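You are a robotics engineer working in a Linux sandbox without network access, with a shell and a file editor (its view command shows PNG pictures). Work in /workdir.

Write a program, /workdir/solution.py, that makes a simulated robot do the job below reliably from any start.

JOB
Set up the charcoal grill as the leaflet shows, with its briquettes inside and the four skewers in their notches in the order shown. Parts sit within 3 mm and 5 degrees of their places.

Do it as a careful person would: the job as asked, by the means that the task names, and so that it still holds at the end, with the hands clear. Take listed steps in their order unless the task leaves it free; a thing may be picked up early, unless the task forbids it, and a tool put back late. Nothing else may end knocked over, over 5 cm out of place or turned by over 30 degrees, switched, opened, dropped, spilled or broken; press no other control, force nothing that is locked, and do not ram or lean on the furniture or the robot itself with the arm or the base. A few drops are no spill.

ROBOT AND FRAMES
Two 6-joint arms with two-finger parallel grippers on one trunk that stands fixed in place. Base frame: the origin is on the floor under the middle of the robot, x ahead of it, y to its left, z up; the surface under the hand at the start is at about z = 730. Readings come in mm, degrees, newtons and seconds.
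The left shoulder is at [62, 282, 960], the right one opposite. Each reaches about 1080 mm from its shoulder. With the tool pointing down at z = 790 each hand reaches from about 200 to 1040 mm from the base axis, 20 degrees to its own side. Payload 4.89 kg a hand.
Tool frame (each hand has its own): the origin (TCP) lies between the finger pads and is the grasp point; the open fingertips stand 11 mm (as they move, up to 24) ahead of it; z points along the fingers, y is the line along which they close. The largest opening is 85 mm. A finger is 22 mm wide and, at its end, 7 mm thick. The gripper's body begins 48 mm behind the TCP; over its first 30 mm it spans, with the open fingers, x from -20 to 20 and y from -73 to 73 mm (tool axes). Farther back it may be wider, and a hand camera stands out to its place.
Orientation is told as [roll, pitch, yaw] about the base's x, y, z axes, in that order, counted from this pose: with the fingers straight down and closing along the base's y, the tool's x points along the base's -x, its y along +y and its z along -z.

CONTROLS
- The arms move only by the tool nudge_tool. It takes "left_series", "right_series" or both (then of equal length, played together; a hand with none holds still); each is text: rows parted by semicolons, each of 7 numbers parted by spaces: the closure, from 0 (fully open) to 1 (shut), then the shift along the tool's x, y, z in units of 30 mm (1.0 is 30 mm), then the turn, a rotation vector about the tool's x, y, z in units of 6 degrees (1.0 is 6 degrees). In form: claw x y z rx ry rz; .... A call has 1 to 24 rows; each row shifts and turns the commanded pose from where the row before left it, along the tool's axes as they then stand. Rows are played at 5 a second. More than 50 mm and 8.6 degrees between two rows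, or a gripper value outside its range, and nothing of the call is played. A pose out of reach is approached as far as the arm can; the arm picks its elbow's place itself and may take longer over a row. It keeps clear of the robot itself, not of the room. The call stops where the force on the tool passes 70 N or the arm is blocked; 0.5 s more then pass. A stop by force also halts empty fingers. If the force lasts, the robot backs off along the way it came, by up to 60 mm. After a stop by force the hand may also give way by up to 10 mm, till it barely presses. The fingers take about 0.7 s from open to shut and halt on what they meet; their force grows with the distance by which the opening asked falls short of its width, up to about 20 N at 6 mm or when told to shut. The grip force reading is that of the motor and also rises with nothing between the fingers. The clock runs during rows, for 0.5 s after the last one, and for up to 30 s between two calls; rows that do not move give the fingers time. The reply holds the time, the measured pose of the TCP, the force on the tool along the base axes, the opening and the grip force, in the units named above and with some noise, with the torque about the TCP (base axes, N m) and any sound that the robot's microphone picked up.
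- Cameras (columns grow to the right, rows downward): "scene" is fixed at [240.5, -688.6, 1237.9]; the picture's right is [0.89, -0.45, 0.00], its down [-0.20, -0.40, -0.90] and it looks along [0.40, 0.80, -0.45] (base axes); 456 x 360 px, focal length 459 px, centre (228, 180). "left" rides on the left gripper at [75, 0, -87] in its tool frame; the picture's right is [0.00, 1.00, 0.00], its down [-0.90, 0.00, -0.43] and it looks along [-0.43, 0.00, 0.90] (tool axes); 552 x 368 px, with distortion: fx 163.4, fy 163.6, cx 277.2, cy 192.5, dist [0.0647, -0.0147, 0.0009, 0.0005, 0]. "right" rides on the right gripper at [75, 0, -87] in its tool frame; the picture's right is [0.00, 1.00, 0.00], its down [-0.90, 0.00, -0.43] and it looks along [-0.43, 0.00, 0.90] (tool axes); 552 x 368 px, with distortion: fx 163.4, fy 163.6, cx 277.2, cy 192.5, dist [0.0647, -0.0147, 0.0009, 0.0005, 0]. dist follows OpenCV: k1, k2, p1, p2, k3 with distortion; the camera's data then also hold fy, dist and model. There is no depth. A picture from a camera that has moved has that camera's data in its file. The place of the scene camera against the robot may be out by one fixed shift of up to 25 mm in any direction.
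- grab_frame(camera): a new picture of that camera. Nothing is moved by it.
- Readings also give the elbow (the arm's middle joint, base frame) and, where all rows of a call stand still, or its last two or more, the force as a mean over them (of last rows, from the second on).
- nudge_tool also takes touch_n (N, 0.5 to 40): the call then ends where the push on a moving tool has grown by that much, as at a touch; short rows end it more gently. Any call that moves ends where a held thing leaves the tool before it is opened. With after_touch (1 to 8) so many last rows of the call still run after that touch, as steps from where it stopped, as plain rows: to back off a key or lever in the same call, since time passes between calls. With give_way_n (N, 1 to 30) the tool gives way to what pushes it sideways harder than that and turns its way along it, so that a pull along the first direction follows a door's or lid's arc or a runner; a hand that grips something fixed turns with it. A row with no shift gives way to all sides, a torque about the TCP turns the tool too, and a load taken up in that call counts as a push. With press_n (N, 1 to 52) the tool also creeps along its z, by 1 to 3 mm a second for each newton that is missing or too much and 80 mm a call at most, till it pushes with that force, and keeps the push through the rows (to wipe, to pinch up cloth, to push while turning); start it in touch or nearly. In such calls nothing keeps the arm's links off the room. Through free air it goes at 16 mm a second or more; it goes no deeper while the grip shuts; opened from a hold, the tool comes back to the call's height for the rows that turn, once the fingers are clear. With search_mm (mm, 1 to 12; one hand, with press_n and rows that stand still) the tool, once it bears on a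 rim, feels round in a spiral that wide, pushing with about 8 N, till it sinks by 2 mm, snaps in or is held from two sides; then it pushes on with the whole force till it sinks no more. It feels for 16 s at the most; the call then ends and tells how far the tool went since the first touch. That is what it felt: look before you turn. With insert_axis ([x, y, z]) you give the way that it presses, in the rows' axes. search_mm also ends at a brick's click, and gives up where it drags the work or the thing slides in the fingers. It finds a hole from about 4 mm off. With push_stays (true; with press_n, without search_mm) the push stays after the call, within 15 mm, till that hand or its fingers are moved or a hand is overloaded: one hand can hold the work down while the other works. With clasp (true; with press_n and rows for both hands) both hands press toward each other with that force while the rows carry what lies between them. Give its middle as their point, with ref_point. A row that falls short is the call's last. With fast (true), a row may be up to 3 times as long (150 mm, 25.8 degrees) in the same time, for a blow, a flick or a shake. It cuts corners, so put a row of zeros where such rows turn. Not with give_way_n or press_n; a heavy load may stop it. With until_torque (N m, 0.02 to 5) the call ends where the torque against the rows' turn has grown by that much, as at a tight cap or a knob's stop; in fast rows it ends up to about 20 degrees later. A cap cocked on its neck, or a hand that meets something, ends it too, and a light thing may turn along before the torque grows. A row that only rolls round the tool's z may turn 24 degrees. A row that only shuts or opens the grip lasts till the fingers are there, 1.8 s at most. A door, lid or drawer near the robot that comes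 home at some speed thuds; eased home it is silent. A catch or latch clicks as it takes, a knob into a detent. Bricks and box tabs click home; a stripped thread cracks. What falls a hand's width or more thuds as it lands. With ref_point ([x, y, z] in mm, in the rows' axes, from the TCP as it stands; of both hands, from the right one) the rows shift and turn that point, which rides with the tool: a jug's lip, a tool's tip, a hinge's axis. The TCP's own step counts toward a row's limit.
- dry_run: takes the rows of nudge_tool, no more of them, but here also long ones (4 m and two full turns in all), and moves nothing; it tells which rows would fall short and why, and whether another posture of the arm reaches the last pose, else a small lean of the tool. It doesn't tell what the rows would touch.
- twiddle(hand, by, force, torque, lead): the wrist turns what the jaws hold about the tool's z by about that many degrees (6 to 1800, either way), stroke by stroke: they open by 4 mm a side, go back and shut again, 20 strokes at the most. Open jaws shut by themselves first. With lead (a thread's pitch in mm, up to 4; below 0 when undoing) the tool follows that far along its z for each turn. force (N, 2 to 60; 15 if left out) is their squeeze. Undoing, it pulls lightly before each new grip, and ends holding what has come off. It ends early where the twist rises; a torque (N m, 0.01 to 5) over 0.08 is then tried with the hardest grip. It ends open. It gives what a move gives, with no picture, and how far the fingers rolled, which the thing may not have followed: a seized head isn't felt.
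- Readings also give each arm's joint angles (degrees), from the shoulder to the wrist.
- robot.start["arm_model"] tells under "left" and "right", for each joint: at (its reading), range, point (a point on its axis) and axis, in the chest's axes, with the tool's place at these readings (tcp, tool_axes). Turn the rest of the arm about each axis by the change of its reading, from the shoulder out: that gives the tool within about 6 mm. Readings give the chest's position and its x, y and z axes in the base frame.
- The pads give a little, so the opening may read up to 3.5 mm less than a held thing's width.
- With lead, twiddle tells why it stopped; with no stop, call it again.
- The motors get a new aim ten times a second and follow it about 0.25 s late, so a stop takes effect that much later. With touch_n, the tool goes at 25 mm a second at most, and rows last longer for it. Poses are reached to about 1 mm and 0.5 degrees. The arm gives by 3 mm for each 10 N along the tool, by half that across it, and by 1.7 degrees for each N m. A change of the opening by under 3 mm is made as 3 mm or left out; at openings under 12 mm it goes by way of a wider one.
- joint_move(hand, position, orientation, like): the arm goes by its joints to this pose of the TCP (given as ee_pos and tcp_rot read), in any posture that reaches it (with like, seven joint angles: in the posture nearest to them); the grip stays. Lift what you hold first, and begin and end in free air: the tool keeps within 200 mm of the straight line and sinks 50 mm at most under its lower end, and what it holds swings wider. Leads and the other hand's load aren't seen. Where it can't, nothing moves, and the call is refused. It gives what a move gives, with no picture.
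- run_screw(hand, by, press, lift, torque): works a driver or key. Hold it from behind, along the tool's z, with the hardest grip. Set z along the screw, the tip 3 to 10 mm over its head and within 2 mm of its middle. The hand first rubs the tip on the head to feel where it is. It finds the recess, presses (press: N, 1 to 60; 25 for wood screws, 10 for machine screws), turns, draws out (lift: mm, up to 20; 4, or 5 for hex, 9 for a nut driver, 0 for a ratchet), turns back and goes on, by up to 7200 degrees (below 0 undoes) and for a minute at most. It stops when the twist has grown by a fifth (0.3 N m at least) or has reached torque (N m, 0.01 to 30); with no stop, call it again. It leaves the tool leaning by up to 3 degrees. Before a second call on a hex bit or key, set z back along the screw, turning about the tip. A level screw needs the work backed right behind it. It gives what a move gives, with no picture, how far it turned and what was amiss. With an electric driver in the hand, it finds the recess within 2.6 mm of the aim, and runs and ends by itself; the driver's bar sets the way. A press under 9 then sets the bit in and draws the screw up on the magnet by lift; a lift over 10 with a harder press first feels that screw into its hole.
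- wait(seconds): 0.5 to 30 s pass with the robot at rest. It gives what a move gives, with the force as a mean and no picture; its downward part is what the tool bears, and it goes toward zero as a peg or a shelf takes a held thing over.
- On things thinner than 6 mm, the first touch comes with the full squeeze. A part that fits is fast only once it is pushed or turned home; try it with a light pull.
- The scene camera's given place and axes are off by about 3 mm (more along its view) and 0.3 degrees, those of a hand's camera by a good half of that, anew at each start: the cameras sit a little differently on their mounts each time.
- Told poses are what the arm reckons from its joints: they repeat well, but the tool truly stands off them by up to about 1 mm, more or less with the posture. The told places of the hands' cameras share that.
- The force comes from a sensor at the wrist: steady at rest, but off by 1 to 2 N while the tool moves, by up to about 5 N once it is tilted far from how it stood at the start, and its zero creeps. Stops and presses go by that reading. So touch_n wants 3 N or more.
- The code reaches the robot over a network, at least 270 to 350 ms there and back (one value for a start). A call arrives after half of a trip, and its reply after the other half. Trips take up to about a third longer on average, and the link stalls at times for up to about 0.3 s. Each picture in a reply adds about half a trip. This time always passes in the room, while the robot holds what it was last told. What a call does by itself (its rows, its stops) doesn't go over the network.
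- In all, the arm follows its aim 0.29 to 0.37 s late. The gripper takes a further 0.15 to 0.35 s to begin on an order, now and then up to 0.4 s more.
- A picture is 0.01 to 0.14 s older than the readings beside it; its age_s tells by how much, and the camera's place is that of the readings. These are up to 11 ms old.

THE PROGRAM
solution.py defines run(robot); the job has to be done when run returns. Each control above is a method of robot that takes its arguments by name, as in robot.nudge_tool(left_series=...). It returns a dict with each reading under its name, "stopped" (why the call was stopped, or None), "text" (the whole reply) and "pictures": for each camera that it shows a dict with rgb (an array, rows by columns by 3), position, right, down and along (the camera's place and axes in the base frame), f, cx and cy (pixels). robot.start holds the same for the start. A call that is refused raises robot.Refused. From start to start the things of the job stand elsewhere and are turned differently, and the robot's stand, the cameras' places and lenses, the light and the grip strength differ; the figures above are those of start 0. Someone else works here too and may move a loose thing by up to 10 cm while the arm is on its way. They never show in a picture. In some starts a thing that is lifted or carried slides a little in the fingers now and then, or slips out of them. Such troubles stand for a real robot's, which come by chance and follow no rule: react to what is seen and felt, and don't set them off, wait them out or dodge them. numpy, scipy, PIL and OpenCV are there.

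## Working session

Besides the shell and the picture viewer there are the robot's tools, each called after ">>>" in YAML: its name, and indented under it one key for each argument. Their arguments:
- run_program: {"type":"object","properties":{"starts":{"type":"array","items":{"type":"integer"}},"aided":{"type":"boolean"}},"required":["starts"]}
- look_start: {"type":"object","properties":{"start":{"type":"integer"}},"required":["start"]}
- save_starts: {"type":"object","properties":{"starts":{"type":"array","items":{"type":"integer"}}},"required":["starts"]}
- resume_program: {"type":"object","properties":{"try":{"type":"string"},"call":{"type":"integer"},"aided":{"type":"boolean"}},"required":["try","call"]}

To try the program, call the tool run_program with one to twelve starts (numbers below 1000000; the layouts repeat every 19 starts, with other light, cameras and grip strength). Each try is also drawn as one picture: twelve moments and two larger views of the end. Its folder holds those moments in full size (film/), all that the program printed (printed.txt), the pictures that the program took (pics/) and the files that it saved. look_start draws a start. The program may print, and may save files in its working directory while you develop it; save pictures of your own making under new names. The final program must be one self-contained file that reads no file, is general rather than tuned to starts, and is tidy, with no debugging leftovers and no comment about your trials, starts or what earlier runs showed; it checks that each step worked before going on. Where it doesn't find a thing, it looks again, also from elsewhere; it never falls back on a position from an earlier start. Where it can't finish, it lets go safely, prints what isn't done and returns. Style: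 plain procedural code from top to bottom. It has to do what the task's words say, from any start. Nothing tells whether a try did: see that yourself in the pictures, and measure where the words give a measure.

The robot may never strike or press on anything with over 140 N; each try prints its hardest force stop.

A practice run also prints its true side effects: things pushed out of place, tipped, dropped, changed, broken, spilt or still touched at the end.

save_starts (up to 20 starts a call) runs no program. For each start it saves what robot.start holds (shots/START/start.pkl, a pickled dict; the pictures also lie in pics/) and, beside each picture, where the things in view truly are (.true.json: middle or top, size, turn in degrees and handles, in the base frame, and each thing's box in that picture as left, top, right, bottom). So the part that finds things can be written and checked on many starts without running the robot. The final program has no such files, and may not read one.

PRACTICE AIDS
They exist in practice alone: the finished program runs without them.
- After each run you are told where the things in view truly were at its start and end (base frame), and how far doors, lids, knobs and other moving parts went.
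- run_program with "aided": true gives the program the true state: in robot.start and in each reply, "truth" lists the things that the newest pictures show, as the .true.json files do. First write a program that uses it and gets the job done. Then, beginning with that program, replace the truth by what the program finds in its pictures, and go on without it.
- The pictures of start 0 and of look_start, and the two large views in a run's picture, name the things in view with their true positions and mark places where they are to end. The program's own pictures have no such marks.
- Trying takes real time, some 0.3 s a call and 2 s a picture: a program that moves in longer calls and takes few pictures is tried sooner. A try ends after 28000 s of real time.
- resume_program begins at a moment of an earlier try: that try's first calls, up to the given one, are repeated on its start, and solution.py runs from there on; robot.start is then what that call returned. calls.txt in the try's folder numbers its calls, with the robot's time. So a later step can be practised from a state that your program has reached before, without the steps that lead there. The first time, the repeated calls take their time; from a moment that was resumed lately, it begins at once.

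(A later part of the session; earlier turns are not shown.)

View /tmp/m.png

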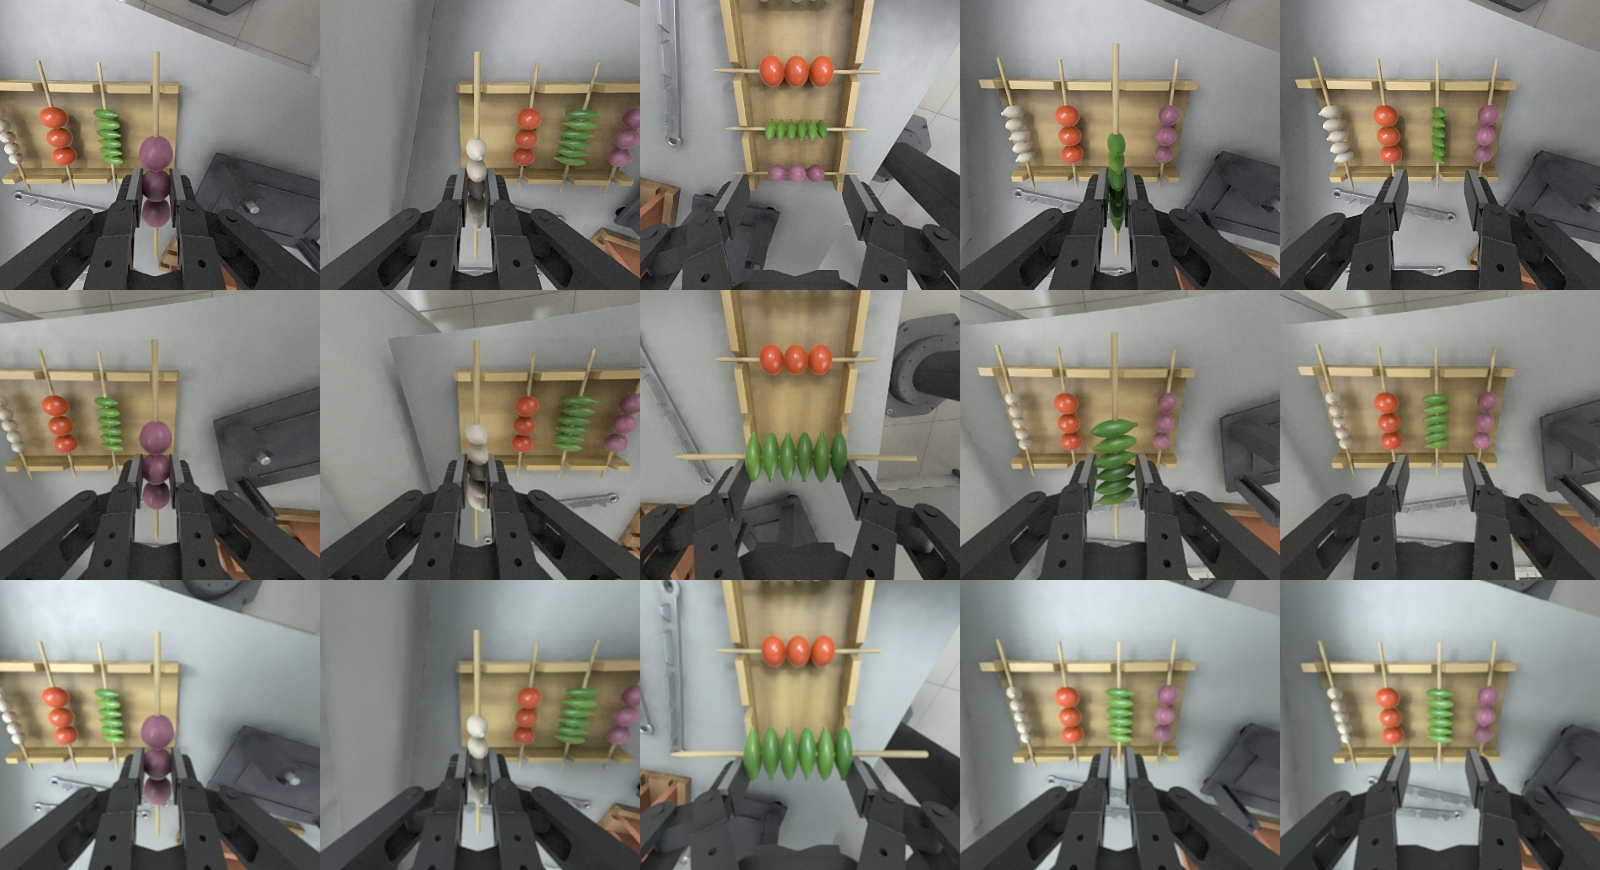

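```bash
cd /workdir && cat env.sh build.sh && wc -l src/*.py dev/*.py && cat src/a_head.py src/b_parts.py
```

```text
export OMP_NUM_THREADS=1 OPENBLAS_NUM_THREADS=1 PYTHONPATH=$PYTHONPATH:/workdir
cd /workdir
#!/bin/sh
cd /workdir; cat src/[a-y]_*.py > core.py
if [ "$1" = final ]; then cp core.py solution.py; else cat core.py dev/harness.py > solution.py; fi
python -c "import ast;ast.parse(open('/workdir/solution.py').read())"; wc -l core.py
  127 src/a_head.py
  101 src/b_parts.py
   76 src/c_camera.py
  134 src/d_fit.py
  117 src/e_search.py
  178 src/f_motion.py
   72 src/g_task.py
  105 src/h_plan.py
  212 src/i_act.py
   19 dev/basetest.py
    9 dev/cache.py
   44 dev/collect.py
    9 dev/data.py
   36 dev/exp_skewer.py
   28 dev/exp_skewer2.py
   60 dev/harness.py
   12 dev/heldtest.py
   30 dev/lab.py
    5 dev/pancache.py
   17 dev/plantest.py
   30 dev/rl.py
    8 dev/searchsum.py
   15 dev/searchtest.py
    9 dev/skew.py
    9 dev/slides.py
    5 dev/sub.py
   18 dev/track.py
 1485 total
"""Sets up the charcoal grill as its leaflet shows.

Lengths are in mm and angles in degrees. Poses are 4 x 4 matrices. A hand's frame has its origin at the TCP, z pointing
from the fingertips to the wrist and y along the closing line. A part's frame lies in the middle of its underside.
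"""
import cv2
import numpy as np
from scipy.spatial import ConvexHull
from scipy.spatial.transform import Rotation

TABLE = 730.0
TABLE_DEPTH, TABLE_WIDTH = 714.0, 968.0
SIDE = {'left': 1, 'right': -1}
FULL_OPENING = 85.0

state = {}


class Trouble(Exception):
    """Something that keeps the job from being finished."""


class Slipped(Exception):
    """The held part has left the fingers."""


# ---------------------------------------------------------------- poses and convex solids

def pose(x=0.0, y=0.0, z=0.0, yaw=0.0, pitch=0.0, roll=0.0):
    result = np.eye(4)
    result[:3, :3] = Rotation.from_euler('xyz', [roll, pitch, yaw], degrees=True).as_matrix()
    result[:3, 3] = x, y, z
    return result


def nudged(frame, change):
    """The frame shifted by change[:3] and turned by the rotation vector change[3:], both in its own axes."""
    step = np.eye(4)
    step[:3, :3] = cv2.Rodrigues(np.radians(np.asarray(change[3:], float)))[0]
    step[:3, 3] = change[:3]
    return frame @ step


def change_between(first, second):
    step = inverse(first) @ second
    return np.r_[step[:3, 3], Rotation.from_matrix(step[:3, :3]).as_rotvec(degrees=True)]


def inverse(frame):
    return np.linalg.inv(frame)


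def carried(frame, points):
    return np.asarray(points, float) @ frame[:3, :3].T + frame[:3, 3]


def raised(frame, height):
    return pose(z=height) @ frame


def yaw_of(frame):
    return np.degrees(np.arctan2(frame[1, 0], frame[0, 0]))


def unit(vectors):
    return vectors / np.maximum(np.linalg.norm(vectors, axis=-1, keepdims=True), 1e-9)


def solid(corners, shade=0):
    """The convex hull of the corners, with its face planes and its edges as (corner, corner, face, face).

    The shade is 1 if it always shows brighter than what lies round it, and -1 if darker.
    """
    corners = np.asarray(corners, float)
    hull = ConvexHull(corners)
    same = (hull.equations[:, :3] @ hull.equations[:, :3].T > 0.99999).argmax(1)
    kept, face = np.unique(same, return_inverse=True)
    edges = [(*np.delete(hull.simplices[i], j), face[i], face[n])
             for i, neighbours in enumerate(hull.neighbors) for j, n in enumerate(neighbours)
             if n > i and face[n] != face[i]]
    return {'corners': corners, 'planes': hull.equations[kept], 'edges': np.array(edges), 'shade': shade}


def slab(x0, x1, y0, y1, z):
    return [[x, y, z] for x in (x0, x1) for y in (y0, y1)]


def ring(x, y, radius, z, sides=12):
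    return [[x + radius * np.cos(a), y + radius * np.sin(a), z] for a in np.arange(sides) * 2 * np.pi / sides]


def box(x0, x1, y0, y1, z0, z1):
    return solid(slab(x0, x1, y0, y1, z0) + slab(x0, x1, y0, y1, z1))


def mirrored(solids, x=False, y=False):
    signs = [[a, b, 1] for a in ((1, -1) if x else (1,)) for b in ((1, -1) if y else (1,))]
    return [solid(each['corners'] * sign, each['shade']) for each in solids for sign in signs]


def placed(frame, solids):
    back = inverse(frame)
    return [dict(each, corners=carried(frame, each['corners']), planes=each['planes'] @ back) for each in solids]


def first_hit(solids, origin, directions):
    """How far each ray, given by a unit vector, goes before it enters one of the solids."""
    nearest = np.full(len(directions), np.inf)
    for each in solids:
        planes, towards = each['planes'], unit(each['corners'] - origin)
        middle = unit(towards.sum(0))
        cone = (towards @ middle).min()
        near = np.flatnonzero(directions @ middle >= (cone if cone > 0 else -1))
        slope = directions[near] @ planes[:, :3].T
        reach = -(planes[:, :3] @ origin + planes[:, 3]) / np.where(slope == 0, 1e-12, slope)
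        enter = np.where(slope < 0, reach, -np.inf).max(1)
        leave = np.where(slope >= 0, reach, np.inf).min(1)
        nearest[near] = np.minimum(nearest[near], np.where((enter < leave) & (enter > 0), enter, np.inf))
    return nearest


def clearance(balls, solids):
    """The least gap between the balls, given as rows of (x, y, z, radius), and the solids."""
    gaps = [((balls[:, :3] @ each['planes'][:, :3].T + each['planes'][:, 3]).max(1) - balls[:, 3]).min()
            for each in solids]
    return min(gaps, default=np.inf)


# ---------------------------------------------------------------- the things on the table

def kind(solids, colour, spread, turns=(0, 180)):
    """A model. Its colour is (brightness, red over green, green over blue), as logarithms against the table's."""
    corners = np.vstack([each['corners'] for each in solids])
    return {'solids': solids, 'corners': corners, 'hull': solid(corners), 'colour': np.array(colour),
            'spread': np.array(spread), 'turns': [pose(yaw=turn) for turn in turns],
            'holes': [each for each in solids if each['shade'] < 0]}


def base_solids():
    def cheek(x0, x1, y0, y1, top):
        return solid(slab(x0, x1, y0, y1, 20) + slab(x0, x1, y0, y1, 87.5) + slab(*top, 90.3))

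    post = [box(92.8, 108.66, 42.64, 58.53, 20, 90.3),
            solid(ring(100.1, 50, 4, 90.3) + ring(100.1, 50, 4, 102.1) + ring(100.1, 50, 2.83, 103.2)),
            cheek(85.2, 92.8, 55.67, 58.53, (85.2, 92.8, 57.15, 58.53)),
            cheek(85.2, 92.8, 41.65, 44.5, (85.2, 92.8, 41.65, 43.03)),
            cheek(105.8, 108.66, 35.2, 42.64, (107.28, 108.66, 35.2, 42.64)),
            cheek(91.64, 94.5, 35.2, 42.64, (91.64, 93.02, 35.2, 42.64))]
    return ([box(-118, 118, -68, 68, 14, 20)] + mirrored(post, x=True, y=True)
            + mirrored([box(-70, 70, 39.3, 41.3, 20, 24.6)], y=True)
            + mirrored([box(81.5, 83.5, -28, 28, 20, 24.6)], x=True)
            + mirrored([solid(ring(100, 51, 10, 0, 8) + ring(100, 51, 10, 14, 8))], x=True, y=True))


def pan_solids():
    rim = [(-1.1, 16.9), (-0.6, 17.9), (0.6, 17.9), (1.1, 16.9), (0, 15.8)]
    return ([solid(slab(-75.5, 75.5, -33.5, 33.5, 1.9) + slab(-75, 75, -33, 33, 0), 1)]
            + mirrored([solid([[x, 37 + y, z] for x in (-75, 75) for y, z in rim], 1)], y=True)
            + mirrored([solid([[79 + x, y, z] for y in (-33, 33) for x, z in rim], 1)], x=True))


def grate_solids():
    return (mirrored([box(-79.3, 79.3, 30.7, 37.1, 6.5, 14.9)], y=True)
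            + [box(x - 1.35, x + 1.35, -30.7, 30.7, 6.5, 19.9) for x in np.arange(-2.5, 3) * 31.3]
            + [box(-78, 78, y - 1.75, y + 1.75, 6.5, 10.2) for y in (-18, 0, 18)]
            + mirrored([box(67.5, 72.5, 28, 33, 0, 6.5)], x=True, y=True))


def briquette_solids():
    return [solid([[x, y, 11.7 + z] for x, z, _ in ring(0, 0, 13.5, 0, 6) for y in (-28, 28)])]


def rail_solids():
    teeth = [(x - 18.9, x + 18.9, x - 14.1, x + 14.1) for x in (-44, 0, 44)]
    teeth += [(69.2, 85.8, 74, 81.1), (-85.8, -69.2, -81.1, -74)]
    return ([box(-93.1, 93.1, -6.9, 6.9, 0, 5.8)]
            + mirrored([solid(ring(100, 0, 9.8, 0, 16) + ring(100, 0, 9.8, 5.8, 16))], x=True)
            + mirrored([solid(ring(100, 0, 5, 5.7) + ring(100, 0, 5, 5.85), -1)], x=True)
            + [solid(slab(a, b, -1.9, 1.9, 5.8) + slab(c, d, -1.9, 1.9, 18)) for a, b, c, d in teeth])


def skewer_solids(pieces, pitch, along, across, high):
    """A stick along x, its point towards +x, with its food. The frame lies on the stick's axis."""
    stick = solid([[x, y, z] for y, z, _ in ring(0, 0, 2, 0, 10) for x in (-85, 78)] + [[85, 0, 0]])
    ball = np.array([[np.sin(a), y, z] for a in np.radians(np.arange(-78, 79, 26))
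                     for y, z, _ in ring(0, 0, np.cos(a), 0, 14)])
    return [stick] + [solid(ball * [along, across, high] + [(i - (pieces - 1) / 2) * pitch, 0, 0]) for i in range(pieces)]


def rack_solids():
    return [box(-110, 110, -58, 58, 0, 8)] + mirrored([box(-110, 110, 6, 34, 8, 17.5), box(-110, 110, 46, 58, 8, 17.5)], y=True)


def tray_solids():
    teeth = [(x - 31, x + 31, x - 21, x + 21) for x in (-62, 0, 62)] + [(93, 111, 103, 111), (-111, -93, -111, -103)]
    side = [box(-111, 111, 56, 64, 6, 25)] + [solid(slab(a, b, 56, 64, 25) + slab(c, d, 56, 64, 37)) for a, b, c, d in teeth]
    return [box(-111, 111, -64, 64, 0, 6)] + mirrored(side, y=True)


DARK, METAL = ((-1.05, 0.01, -0.02), (0.6, 0.1, 0.1)), ((0, 0, -0.02), (9, 0.08, 0.08))
CLAY, PAPER = ((-0.7, 0.52, 0.32), (0.9, 0.1, 0.13)), ((0.35, 0.02, 0.05), (0.3, 0.08, 0.08))
KINDS = {
    'base': kind(base_solids(), *DARK),
    'pan': kind(pan_solids(), *METAL),
    'grate': kind(grate_solids(), *DARK),
    'briquette': kind(briquette_solids(), (-1.2, 0.01, 0), (0.55, 0.1, 0.1)),
    'short wall': kind([box(-41.5, 41.5, -5, 5, 0, 70)], *CLAY),
    'long wall': kind([box(-91.5, 91.5, -5, 5, 0, 70)], *CLAY),
    'rail': kind(rail_solids(), *METAL),
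    'tomato': kind(skewer_solids(3, 25.7, 12.9, 14.6, 14.6), (-0.5, 0.95, 0.47), (0.7, 0.28, 0.3), turns=(0,)),
    'shallot': kind(skewer_solids(3, 26, 12.8, 12.6, 12.4), (-0.3, 0.5, -0.18), (0.7, 0.15, 0.18), turns=(0,)),
    'garlic': kind(skewer_solids(5, 15, 7.7, 7.8, 7.8), (0.2, 0.1, 0.14), (0.55, 0.06, 0.09), turns=(0,)),
    'pepper': kind(skewer_solids(6, 12.4, 6.1, 15.6, 6.6), (-0.5, -0.35, 0.8), (0.7, 0.2, 0.3), turns=(0,)),
    'rack': kind(rack_solids(), (-0.8, 0.28, 0.3), (0.8, 0.1, 0.14)),
    'tray': kind(tray_solids(), (-0.4, 0.2, 0.4), (0.7, 0.07, 0.16)),
    'leaflet foot': kind([solid(slab(0, 20, -210, 210, 1) + slab(20, 21, -210, 210, 35))], *PAPER),
    'leaflet': kind([solid(slab(0, 200, -210, 210, 0) + slab(147, 155, -210, 210, 267))], *PAPER),
}
WALL_SLOTS = [('short wall', pose(-60, -40, 8)), ('short wall', pose(60, -40, 8)),
              ('long wall', pose(0, 0, 8)), ('long wall', pose(0, 40, 8))]
KINDS['full rack'] = kind(rack_solids() + [placed(slot, KINDS[name]['solids'])[0] for name, slot in WALL_SLOTS],
                          (-0.7, 0.42, 0.31), (0.9, 0.18, 0.13))
SKEWERS = ('tomato', 'shallot', 'garlic', 'pepper')
HOLDER = {'short wall': 'rack', 'long wall': 'rack', **{name: 'tray' for name in SKEWERS}}
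HEIGHT_IN = {'rack': 8.0, 'tray': 28.0, None: 0.0}
COUNTS = {'leaflet foot': 1, 'base': 1, **{name: 1 for name in SKEWERS}, 'tray': 1, 'full rack': 1,
          'grate': 1, 'briquette': 5, 'pan': 1, 'rail': 2}
```

```bash
cd /workdir && cat src/c_camera.py src/d_fit.py src/e_search.py
```

```text
# ---------------------------------------------------------------- the gripper and its camera

CAMERA_MOUNT = pose(-75, 0, 87, pitch=-25.55) @ pose(yaw=90, roll=180)
# Edges of the left half of the fully open gripper, from which a camera's true mount is found.
GRIPPER_EDGES = np.array([
    [[-10.20, -44.49, -3.38], [-10.30, -44.44, 25.66]], [[11.85, -43.10, -3.11], [11.67, -43.02, 25.68]],
    [[-10.35, -48.26, 26.27], [-10.31, -43.94, 25.95]], [[-18.88, -30.11, 48.71], [-18.90, -22.33, 57.79]],
    [[-11.31, -14.26, 49.45], [-11.30, -8.47, 49.47]], [[-11.32, -5.75, 49.99], [-11.32, -0.60, 51.39]],
    [[-12.82, -73.15, 37.64], [-13.10, -69.82, 62.60]]])


def finger_reach(opening):
    """How far the fingertips stand ahead of the TCP."""
    return np.sqrt(57.5 ** 2 - (max(opening, 11.4) / 2 - 5.7) ** 2) - 33


def gripper_solids(opening):
    """The fingers and the palm, a little oversize."""
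    y, tip = opening / 2, -finger_reach(opening)
    finger = [solid(slab(-11.5, 11.5, y - 0.3, y + 8, tip - 0.5) + slab(-11.5, 11.5, y - 0.3, y + 13, tip + 38)),
              solid(slab(-14, 14, y + 1, y + 15, tip + 36) + slab(-14, 14, y + 1, y + 31, tip + 47)
                    + slab(-14, 14, y + 1, y + 32, tip + 58)),
              solid(slab(-19.5, 19.5, y + 1.5, y + 15, tip + 38.5) + slab(-19.5, 19.5, y + 1.5, y + 15, tip + 50)
                    + slab(-19.5, 19.5, 6, 21, 83)),
              solid(slab(-14, 14, y + 14, y + 32, tip + 52) + slab(-14, 14, 27, 70, 85))]
    palm = solid(slab(-11.5, 11.5, -18, 18, 48.7) + slab(-37, 37, -30, 30, 66) + slab(-38, 38, -38, 38, 95))
    return mirrored(finger, y=True) + [palm]


def project(lens, points):
    """Pixels of points given in the camera's frame; points far outside the view land outside the picture."""
    depth = np.maximum(points[..., 2], 1e-3)
    x, y = points[..., 0] / depth, points[..., 1] / depth
    k1, k2, p1, p2, k3 = lens['dist']
    r2 = np.minimum(x * x + y * y, 4.3)
    scale = np.where(r2 < 4.3, 1 + r2 * (k1 + r2 * (k2 + r2 * k3)), 3)
    return np.stack([lens['cx'] + lens['f'] * (x * scale + 2 * p1 * x * y + p2 * (r2 + 2 * x * x)),
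                     lens['cy'] + lens['fy'] * (y * scale + p1 * (r2 + 2 * y * y) + 2 * p2 * x * y)], -1)


def pixel_rays(lens, shape):
    """The ray of every second pixel, in the camera's frame."""
    rows, columns = np.mgrid[0:shape[0]:2, 0:shape[1]:2]
    matrix = np.array([[lens['f'], 0, lens['cx']], [0, lens['fy'], lens['cy']], [0, 0, 1]])
    flat = cv2.undistortPoints(np.stack([columns, rows], -1).reshape(-1, 1, 2).astype(float), matrix, np.array(lens['dist']))
    return unit(np.c_[flat[:, 0], np.ones(len(flat))]).reshape(*rows.shape, 3)


def make_view(hand, picture, where, opening):
    """A picture with all that is needed to compare models with it; where is the hand's pose."""
    mount = state['mount'][hand]
    image = cv2.GaussianBlur(picture['rgb'].astype(np.float32), (0, 0), 0.6)
    lens = {key: picture[key] for key in ('f', 'fy', 'cx', 'cy', 'dist')}
    rays = pixel_rays(lens, image.shape)
    hidden = np.isfinite(first_hit(gripper_solids(opening), mount[:3, 3], rays.reshape(-1, 3) @ mount[:3, :3].T))
    free = cv2.resize(1 - hidden.reshape(rays.shape[:2]).astype(np.float32), image.shape[1::-1])
    free[:3] = free[-3:] = free[:, :3] = free[:, -3:] = 0
    red, green, blue = np.moveaxis(np.log(image + 6), 2, 0)
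    tones = np.dstack([(red + green + blue) / 3, red - green, green - blue])
    seen = tones[free > 0.5]
    grey = seen[np.linalg.norm(seen[:, 1:] - state['white'].get(hand, np.median(seen[:, 1:], 0)), axis=1) < 0.1]
    table = np.r_[np.percentile(grey[:, 0], 65), np.median(grey[:, 1:], 0)]
    grain = np.median(np.linalg.norm(image[:200, 1:] - image[:200, :-1], axis=2)) / 1.73
    return {'hand': hand, 'where': where, 'mount': mount, 'camera': where @ mount, 'lens': lens, 'rays': rays, 'image': image,
            'free': free, 'tones': (tones - table).astype(np.float32), 'table': table, 'grain': grain}


def sample(image, pixels):
    pixels = np.clip(pixels, -9, 9000).astype(np.float32)
    return cv2.remap(image, pixels[..., 0], pixels[..., 1], cv2.INTER_LINEAR)


def likeness(model, tones):
    return np.exp(-0.5 * np.minimum(((tones - model['colour']) / model['spread']) ** 4, 50).sum(-1))


# ---------------------------------------------------------------- fitting a model's edges to pictures

def visible_edges(solids, eye, spacing, blockers=()):
    """Points of the outlines and sharp edges seen from the eye, about spacing (radians) apart.

    With them come their directions, and on which side they are brighter where that is known.
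    """
    starts, ends, shades = [], [], []
    for each in solids:
        planes, (a, b, f, g) = each['planes'], each['edges'].T
        front = planes[:, :3] @ eye + planes[:, 3] > 0
        sharp = (planes[f, :3] * planes[g, :3]).sum(1) < 0.45
        shown = (front[f] != front[g]) | (front[f] & sharp)
        starts.append(each['corners'][a[shown]])
        ends.append(each['corners'][b[shown]])
        shades.append(each['shade'] * np.sign(np.cross(ends[-1] - eye, starts[-1] - eye) @ (each['corners'].mean(0) - eye)))
    starts, ends = np.vstack(starts), np.vstack(ends)
    shares = np.r_[0, np.cumsum(np.linalg.norm(unit(starts - eye) - unit(ends - eye), axis=1) / spacing + 1e-9)]
    edge, along = np.divmod(np.interp(np.arange(0.5, shares[-1]), shares, np.arange(len(shares))), 1)
    edge = edge.astype(int)
    points = starts[edge] + along[:, None] * (ends - starts)[edge]
    clear = first_hit([*solids, *blockers], eye, unit(points - eye)) > np.linalg.norm(points - eye, axis=1) - 0.4
    return points[clear], unit(ends - starts)[edge[clear]], np.concatenate(shades)[edge[clear]]


def edge_profiles(view, to_camera, points, directions, shades, offsets):
    """For edge points: how they shift across the edge with the model's pose, and the picture's contrast at offsets."""
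    lens = view['lens']
    pixels = project(lens, carried(to_camera, points))
    along = unit(project(lens, carried(to_camera, points + 0.1 * directions)) - pixels)
    across = along[:, ::-1] * [1, -1]
    shifts = np.stack([((project(lens, carried(nudged(to_camera, 0.02 * step), points)) - pixels) * across).sum(1) / 0.02
                       for step in np.eye(6)], 1)
    lines = pixels[:, None] + offsets[None, :, None] * across[:, None]
    contrast = sum(sample(view['image'], lines + side * along[:, None] + 0.6 * across[:, None])
                   - sample(view['image'], lines + side * along[:, None] - 0.6 * across[:, None]) for side in (-1, 0, 1))
    expected = contrast.sum(2) * shades[:, None] >= 0
    return shifts, expected * np.linalg.norm(contrast, axis=2) / 6.24 / (1.5 + view['grain'])


def align(shifts, contrast, offsets, slack, centre, widely):
    """The change of pose that brings the edge points onto the strongest contrast, and the share that then lies on some."""
    rows, step = np.arange(len(shifts)), offsets[1] - offsets[0]
    strength = contrast ** 2 / (1 + contrast ** 2)
    inner = contrast[:, 1:-1]
    peak = (inner >= contrast[:, :-2]) & (inner > contrast[:, 2:]) & (inner > 0.7)
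    bend = np.minimum(contrast[:, :-2] - 2 * inner + contrast[:, 2:], -1e-6)
    peak_at = offsets[1:-1] + step * np.clip(0.5 * (contrast[:, :-2] - contrast[:, 2:]) / bend, -0.5, 0.5)
    scaled = shifts * slack
    leverage = (scaled @ inverse(scaled.T @ scaled + 0.02 * len(rows) * np.eye(6)) * scaled).sum(1)
    importance = 0.4 / len(rows) + 0.6 * leverage / leverage.sum()
    change = np.zeros(6)
    if widely:
        ridges = (peak * (0.7 * strength[:, 1:-1] + 0.3 * inner / (inner + 5))).astype(np.float32)
        random = np.random.default_rng(0)
        for share in (1.0, 0.35, 0.12):
            width = max(0.7, np.median(np.abs(shifts) @ slack) * share / 6) / step
            reach = np.arange(-int(2 * width), int(2 * width) + 1)
            hills = np.max([np.roll(ridges, k, 1) * np.exp(-0.5 * (k / width) ** 2) for k in reach], 0)
            trials = np.vstack([change, change + share * slack * random.uniform(-1, 1, (1200, 6))])
            columns = np.clip(np.rint((trials @ shifts.T - offsets[1]) / step).astype(int), 0, hills.shape[1] - 1)
            scores = hills[rows, columns] @ importance - 0.01 * (((trials - centre) / slack) ** 2).sum(1)
            change = trials[scores.argmax()]
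    for width in (1.2, 0.8, 0.6, 0.5, 0.5, 0.5):
        misses = peak_at - (shifts @ change)[:, None]
        merit = peak * strength[:, 1:-1] * np.sqrt(inner) / (1 + (misses / width) ** 2)
        nearest = merit.argmax(1)
        miss = misses[rows, nearest]
        weight = (peak * strength[:, 1:-1])[rows, nearest] / (1 + (miss / width) ** 2) ** 2
        weighted = shifts.T * weight * min(2.0, 600 / len(rows))
        change = change + np.linalg.solve(weighted @ shifts + np.diag(slack ** -2.0), weighted @ miss + (centre - change) / slack ** 2)
    return change, importance @ (peak[rows, nearest] & (np.abs(miss) < 0.9))


def fit_edges(edges_seen, guess, views, slack):
    """Fits a pose, within about the slack (three shifts, three turns, in its own axes), to the views.

    edges_seen(frame, eye) gives what visible_edges does. Returns the pose and the share of edges found.
    """
    frame, slack, found = guess, np.array(slack, float), 0.0
    for widely in (True, False):
        tracks = []
        for view in views:
            to_camera = inverse(view['camera']) @ frame
            points, directions, shades = edges_seen(frame, inverse(to_camera)[:3, 3])
            shown = sample(view['free'], project(view['lens'], carried(to_camera, points))[None])[0] > 0.9 if len(points) else []
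            if np.sum(shown) >= 8:
                tracks.append((view, to_camera, points[shown], directions[shown], shades[shown]))
        if not tracks:
            return guess, 0.0
        probe = np.vstack([edge_profiles(*track, np.zeros(1))[0] for track in tracks])
        reach = min(45, np.percentile(np.linalg.norm(probe * slack, axis=1), 90)) + 3 if widely else 3
        offsets = np.arange(-reach, reach + 0.1, 0.4)
        shifts, contrast = map(np.vstack, zip(*[edge_profiles(*track, offsets) for track in tracks]))
        change, found = align(shifts, contrast, offsets, slack, change_between(frame, guess), widely)
        frame = nudged(frame, change)
    return frame, found


def fit(name, guess, views, slack, blockers=(), pivot=np.eye(4), fittings=()):
    """Fits a thing, with any further solids on it, to the views. The slack counts in the axes of the pivot, a frame on the thing."""
    solids, spacing = placed(inverse(pivot), [*KINDS[name]['solids'], *fittings]), 0.012 * np.sqrt(len(views))
    frame, found = fit_edges(lambda frame, eye: visible_edges(solids, eye, spacing, placed(inverse(frame), blockers)),
                             guess @ pivot, views, slack)
    return frame @ inverse(pivot), found


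def colour_share(name, frame, views, blockers=()):
    """How much of what should show the thing in the views has its colour."""
    model, shares = KINDS[name], []
    for view in views:
        to_model = inverse(frame) @ view['camera']
        eye, rays = to_model[:3, 3], view['rays'] @ to_model[:3, :3].T
        widest = (unit(model['corners'] - eye) @ unit(-eye)).min()
        near = (rays @ unit(-eye) > widest) & (view['free'][::2, ::2] > 0.9)
        depth = first_hit(model['solids'], eye, rays[near])
        hit = np.isfinite(depth)
        shown = depth[hit] < first_hit(placed(inverse(frame), blockers), eye, rays[near][hit])
        shares.extend(likeness(model, view['tones'][::2, ::2][near][hit][shown]))
    return np.mean(shares) if len(shares) > 5 else 0.0


def calibrate_camera(views):
    """The camera's mount, from where the fully open fingers show in its pictures."""
    edges = np.vstack([GRIPPER_EDGES, GRIPPER_EDGES * [1, -1, 1]])
    edges = carried(inverse(CAMERA_MOUNT), edges)
    points = np.vstack([edges[:, 0] + share * (edges[:, 1] - edges[:, 0]) for share in np.arange(0.05, 1, 0.1)])
    directions = np.tile(unit(edges[:, 1] - edges[:, 0]), (10, 1))
    bare = [dict(view, camera=np.eye(4), free=np.ones_like(view['free']), grain=view['grain'] - 0.7) for view in views]
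    offset, found = fit_edges(lambda frame, eye: (points, directions, np.zeros(len(points))), np.eye(4), bare,
                              [5, 5, 9, 0.2, 0.2, 0.2])
    return CAMERA_MOUNT @ inverse(offset), found


# ---------------------------------------------------------------- searching the table

CELL = 2.0


def marks(model, tones):
    """Where a plan view shows the model's holes, darker than all round them, or if it has none, its colour."""
    if not model['holes']:
        return np.maximum(likeness(model, tones) - likeness(model, np.zeros(3)), 0)
    brightness = cv2.GaussianBlur(tones[..., 0], (0, 0), 0.6)
    around = np.min([np.roll(brightness, np.rint(step[:2]).astype(int), (0, 1)) for step in ring(0, 0, 3.6, 0, 8)], 0)
    return cv2.dilate(np.clip((around - brightness) / 0.15, 0, 1), np.ones((3, 3)))


def plan_view(views, bounds, height, model, known=()):
    """The views laid onto a level plane: per cell the edge direction (angle doubled, two layers) and the model's marks."""
    x0, x1, y0, y1 = bounds
    y, x = np.mgrid[y0:y1:CELL, x0:x1:CELL]
    points = np.dstack([x, y, np.full_like(x, height)])
    layers, weights = np.zeros((*x.shape, 3), np.float32), np.full(x.shape, 2e-3, np.float32)
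    for view in views:
        seen = carried(inverse(view['camera']), points)
        pixels = project(view['lens'], seen)
        steepness = (view['camera'][2, 3] - height) / np.linalg.norm(seen, axis=2)
        covered = np.isfinite(first_hit(placed(inverse(view['camera']), known), np.zeros(3), view['rays'].reshape(-1, 3)))
        bare = sample(1 - covered.reshape(view['rays'].shape[:2]).astype(np.float32), pixels / 2)
        weight = cv2.erode((sample(view['free'], pixels) * bare > 0.9).astype(np.float32), np.ones((5, 5))) * steepness ** 6
        tones = sample(view['tones'], pixels)
        smooth = cv2.GaussianBlur(tones * np.float32([1, 0.5, 0.5]), (0, 0), 0.5)
        dy, dx = np.gradient(smooth, axis=(0, 1))
        power = (dx * dx + dy * dy).sum(2) + 0.05 ** 2
        edges = np.dstack([(dx * dx - dy * dy).sum(2) / power, 2 * (dx * dy).sum(2) / power])
        layers += weight[..., None] * np.dstack([edges, marks(model, tones)])
        weights += weight
    return layers / weights[..., None]


def footprint(solids, origin, shape):
    cells = np.zeros(shape, np.uint8)
    for each in solids:
        cv2.fillConvexPoly(cells, cv2.convexHull(np.rint((each['corners'][:, :2] - origin) / CELL).astype(np.int32)), 1)
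    return cells


def stencil(solids, marked):
    """What plan_view shows of the solids, as weights for its three layers, and the height at which it shows best."""
    points, directions, _ = visible_edges(solids, np.array([0, 0, 1e4]), 1e-4)
    level = np.percentile(points[:, 2], 40)
    near = np.abs(points[:, 2] - level) < 8
    half = int(np.linalg.norm(points[:, :2], axis=1).max() / CELL) + 8
    doubled = -(directions[near, 0] + 1j * directions[near, 1]) ** 2
    edges = np.zeros((2 * half + 1, 2 * half + 1, 2), np.float32)
    columns, rows = (np.rint(points[near, :2] / CELL).astype(int) + half).T
    edges[rows, columns] = np.c_[doubled.real, doubled.imag]
    edges = cv2.GaussianBlur(edges, (0, 0), 0.8)
    inside = footprint(marked, (-half * CELL, -half * CELL), edges.shape[:2])
    around = cv2.dilate(inside, np.ones((11, 11))) - cv2.dilate(inside, np.ones((3, 3)))
    colour = inside / inside.sum() - around / around.sum()
    return np.dstack([edges / np.linalg.norm(edges, axis=2).sum(), colour]).astype(np.float32), level


def likely_places(name, rest, views, bounds, taken, count):
    """The best matches of a thing within the bounds; rest gives its height and how it lies, before it is turned."""
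    weights, level = stencil(placed(rest, KINDS[name]['solids']), placed(rest, KINDS[name]['holes'] or KINDS[name]['solids']))
    margin = weights.shape[0] // 2
    wider = np.array(bounds) + CELL * margin * np.array([-1, 1, -1, 1])
    layers = plan_view(views, wider, level, KINDS[name], taken)
    front, back, right, left = state['table']
    layers[footprint([box(front + 8, back, right + 14, left - 14, 0, 1)], wider[::2], layers.shape[:2]) == 0] = 0
    layers = cv2.split(layers)
    yaws = np.arange(-90, 90, 3)
    scores = []
    for yaw in yaws:
        a, b, colour = cv2.split(cv2.warpAffine(weights, cv2.getRotationMatrix2D((margin, margin), -float(yaw), 1), weights.shape[:2]))
        cos, sin = np.float32([np.cos(np.radians(2 * yaw)), np.sin(np.radians(2 * yaw))])
        turned = (a * cos - b * sin, a * sin + b * cos, colour)
        scores.append(sum(cv2.matchTemplate(layer, part, cv2.TM_CCORR) for layer, part in zip(layers, turned)))
    best, best_yaw = np.max(scores, 0), yaws[np.argmax(scores, 0)]
    rows, columns = np.nonzero(best == cv2.dilate(best, np.ones((11, 11))))
    order = np.argsort(-best[rows, columns])[:count]
    return [(pose(bounds[0] + CELL * c, bounds[2] + CELL * r, 0, best_yaw[r, c]) @ rest, best[r, c])
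            for r, c in zip(rows[order], columns[order])]


def nearest_views(views, frame, count=4):
    return sorted(views, key=lambda view: np.linalg.norm(view['camera'][:3, 3] - frame[:3, 3])
                  + 200 * (1 - sample(view['free'], project(view['lens'], carried(inverse(view['camera']) @ frame, [[[0, 0, 10]]])))[0, 0]))[:count]


def solids_of(things):
    return [each for thing in things for each in placed(thing['pose'], KINDS[thing['name']]['solids'])]


def neighbours(things, frame, distance=260):
    return [thing for thing in things if np.linalg.norm(thing['pose'][:2, 3] - frame[:2, 3]) < distance]


def judge(name, guess, views, others, slack=(6, 6, 1, 0.3, 0.3, 4)):
    """The fitted pose, with the shares of the thing's edges and of its colour that the views then show."""
    views, blockers = nearest_views(views, guess), solids_of(neighbours(others, guess))
    frame, edges = fit(name, guess, views, slack, blockers)
    return frame, edges, colour_share(name, frame, views, blockers)


def find(name, views, bounds, others):
    """The thing's pose within the bounds (x0, x1, y0, y1), apart from the other things; None if it doesn't show."""
    rest = pose(z=TABLE + HEIGHT_IN[HOLDER.get(name)])
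    taken = [placed(thing['pose'], [KINDS[thing['name']]['hull']])[0] for thing in others if HOLDER.get(name) != thing['name']]
    best, best_merit = None, 0
    for guess, match in likely_places(name, rest, views, bounds, taken, 4):
        for turn in KINDS[name]['turns'] if name == 'full rack' else [np.eye(4)]:
            frame, edges, colour = judge(name, guess @ turn, views, others)
            if edges > 0.45 and colour > 0.35 and match + edges + colour > best_merit:
                best, best_merit = frame, match + edges + colour
    return best
```

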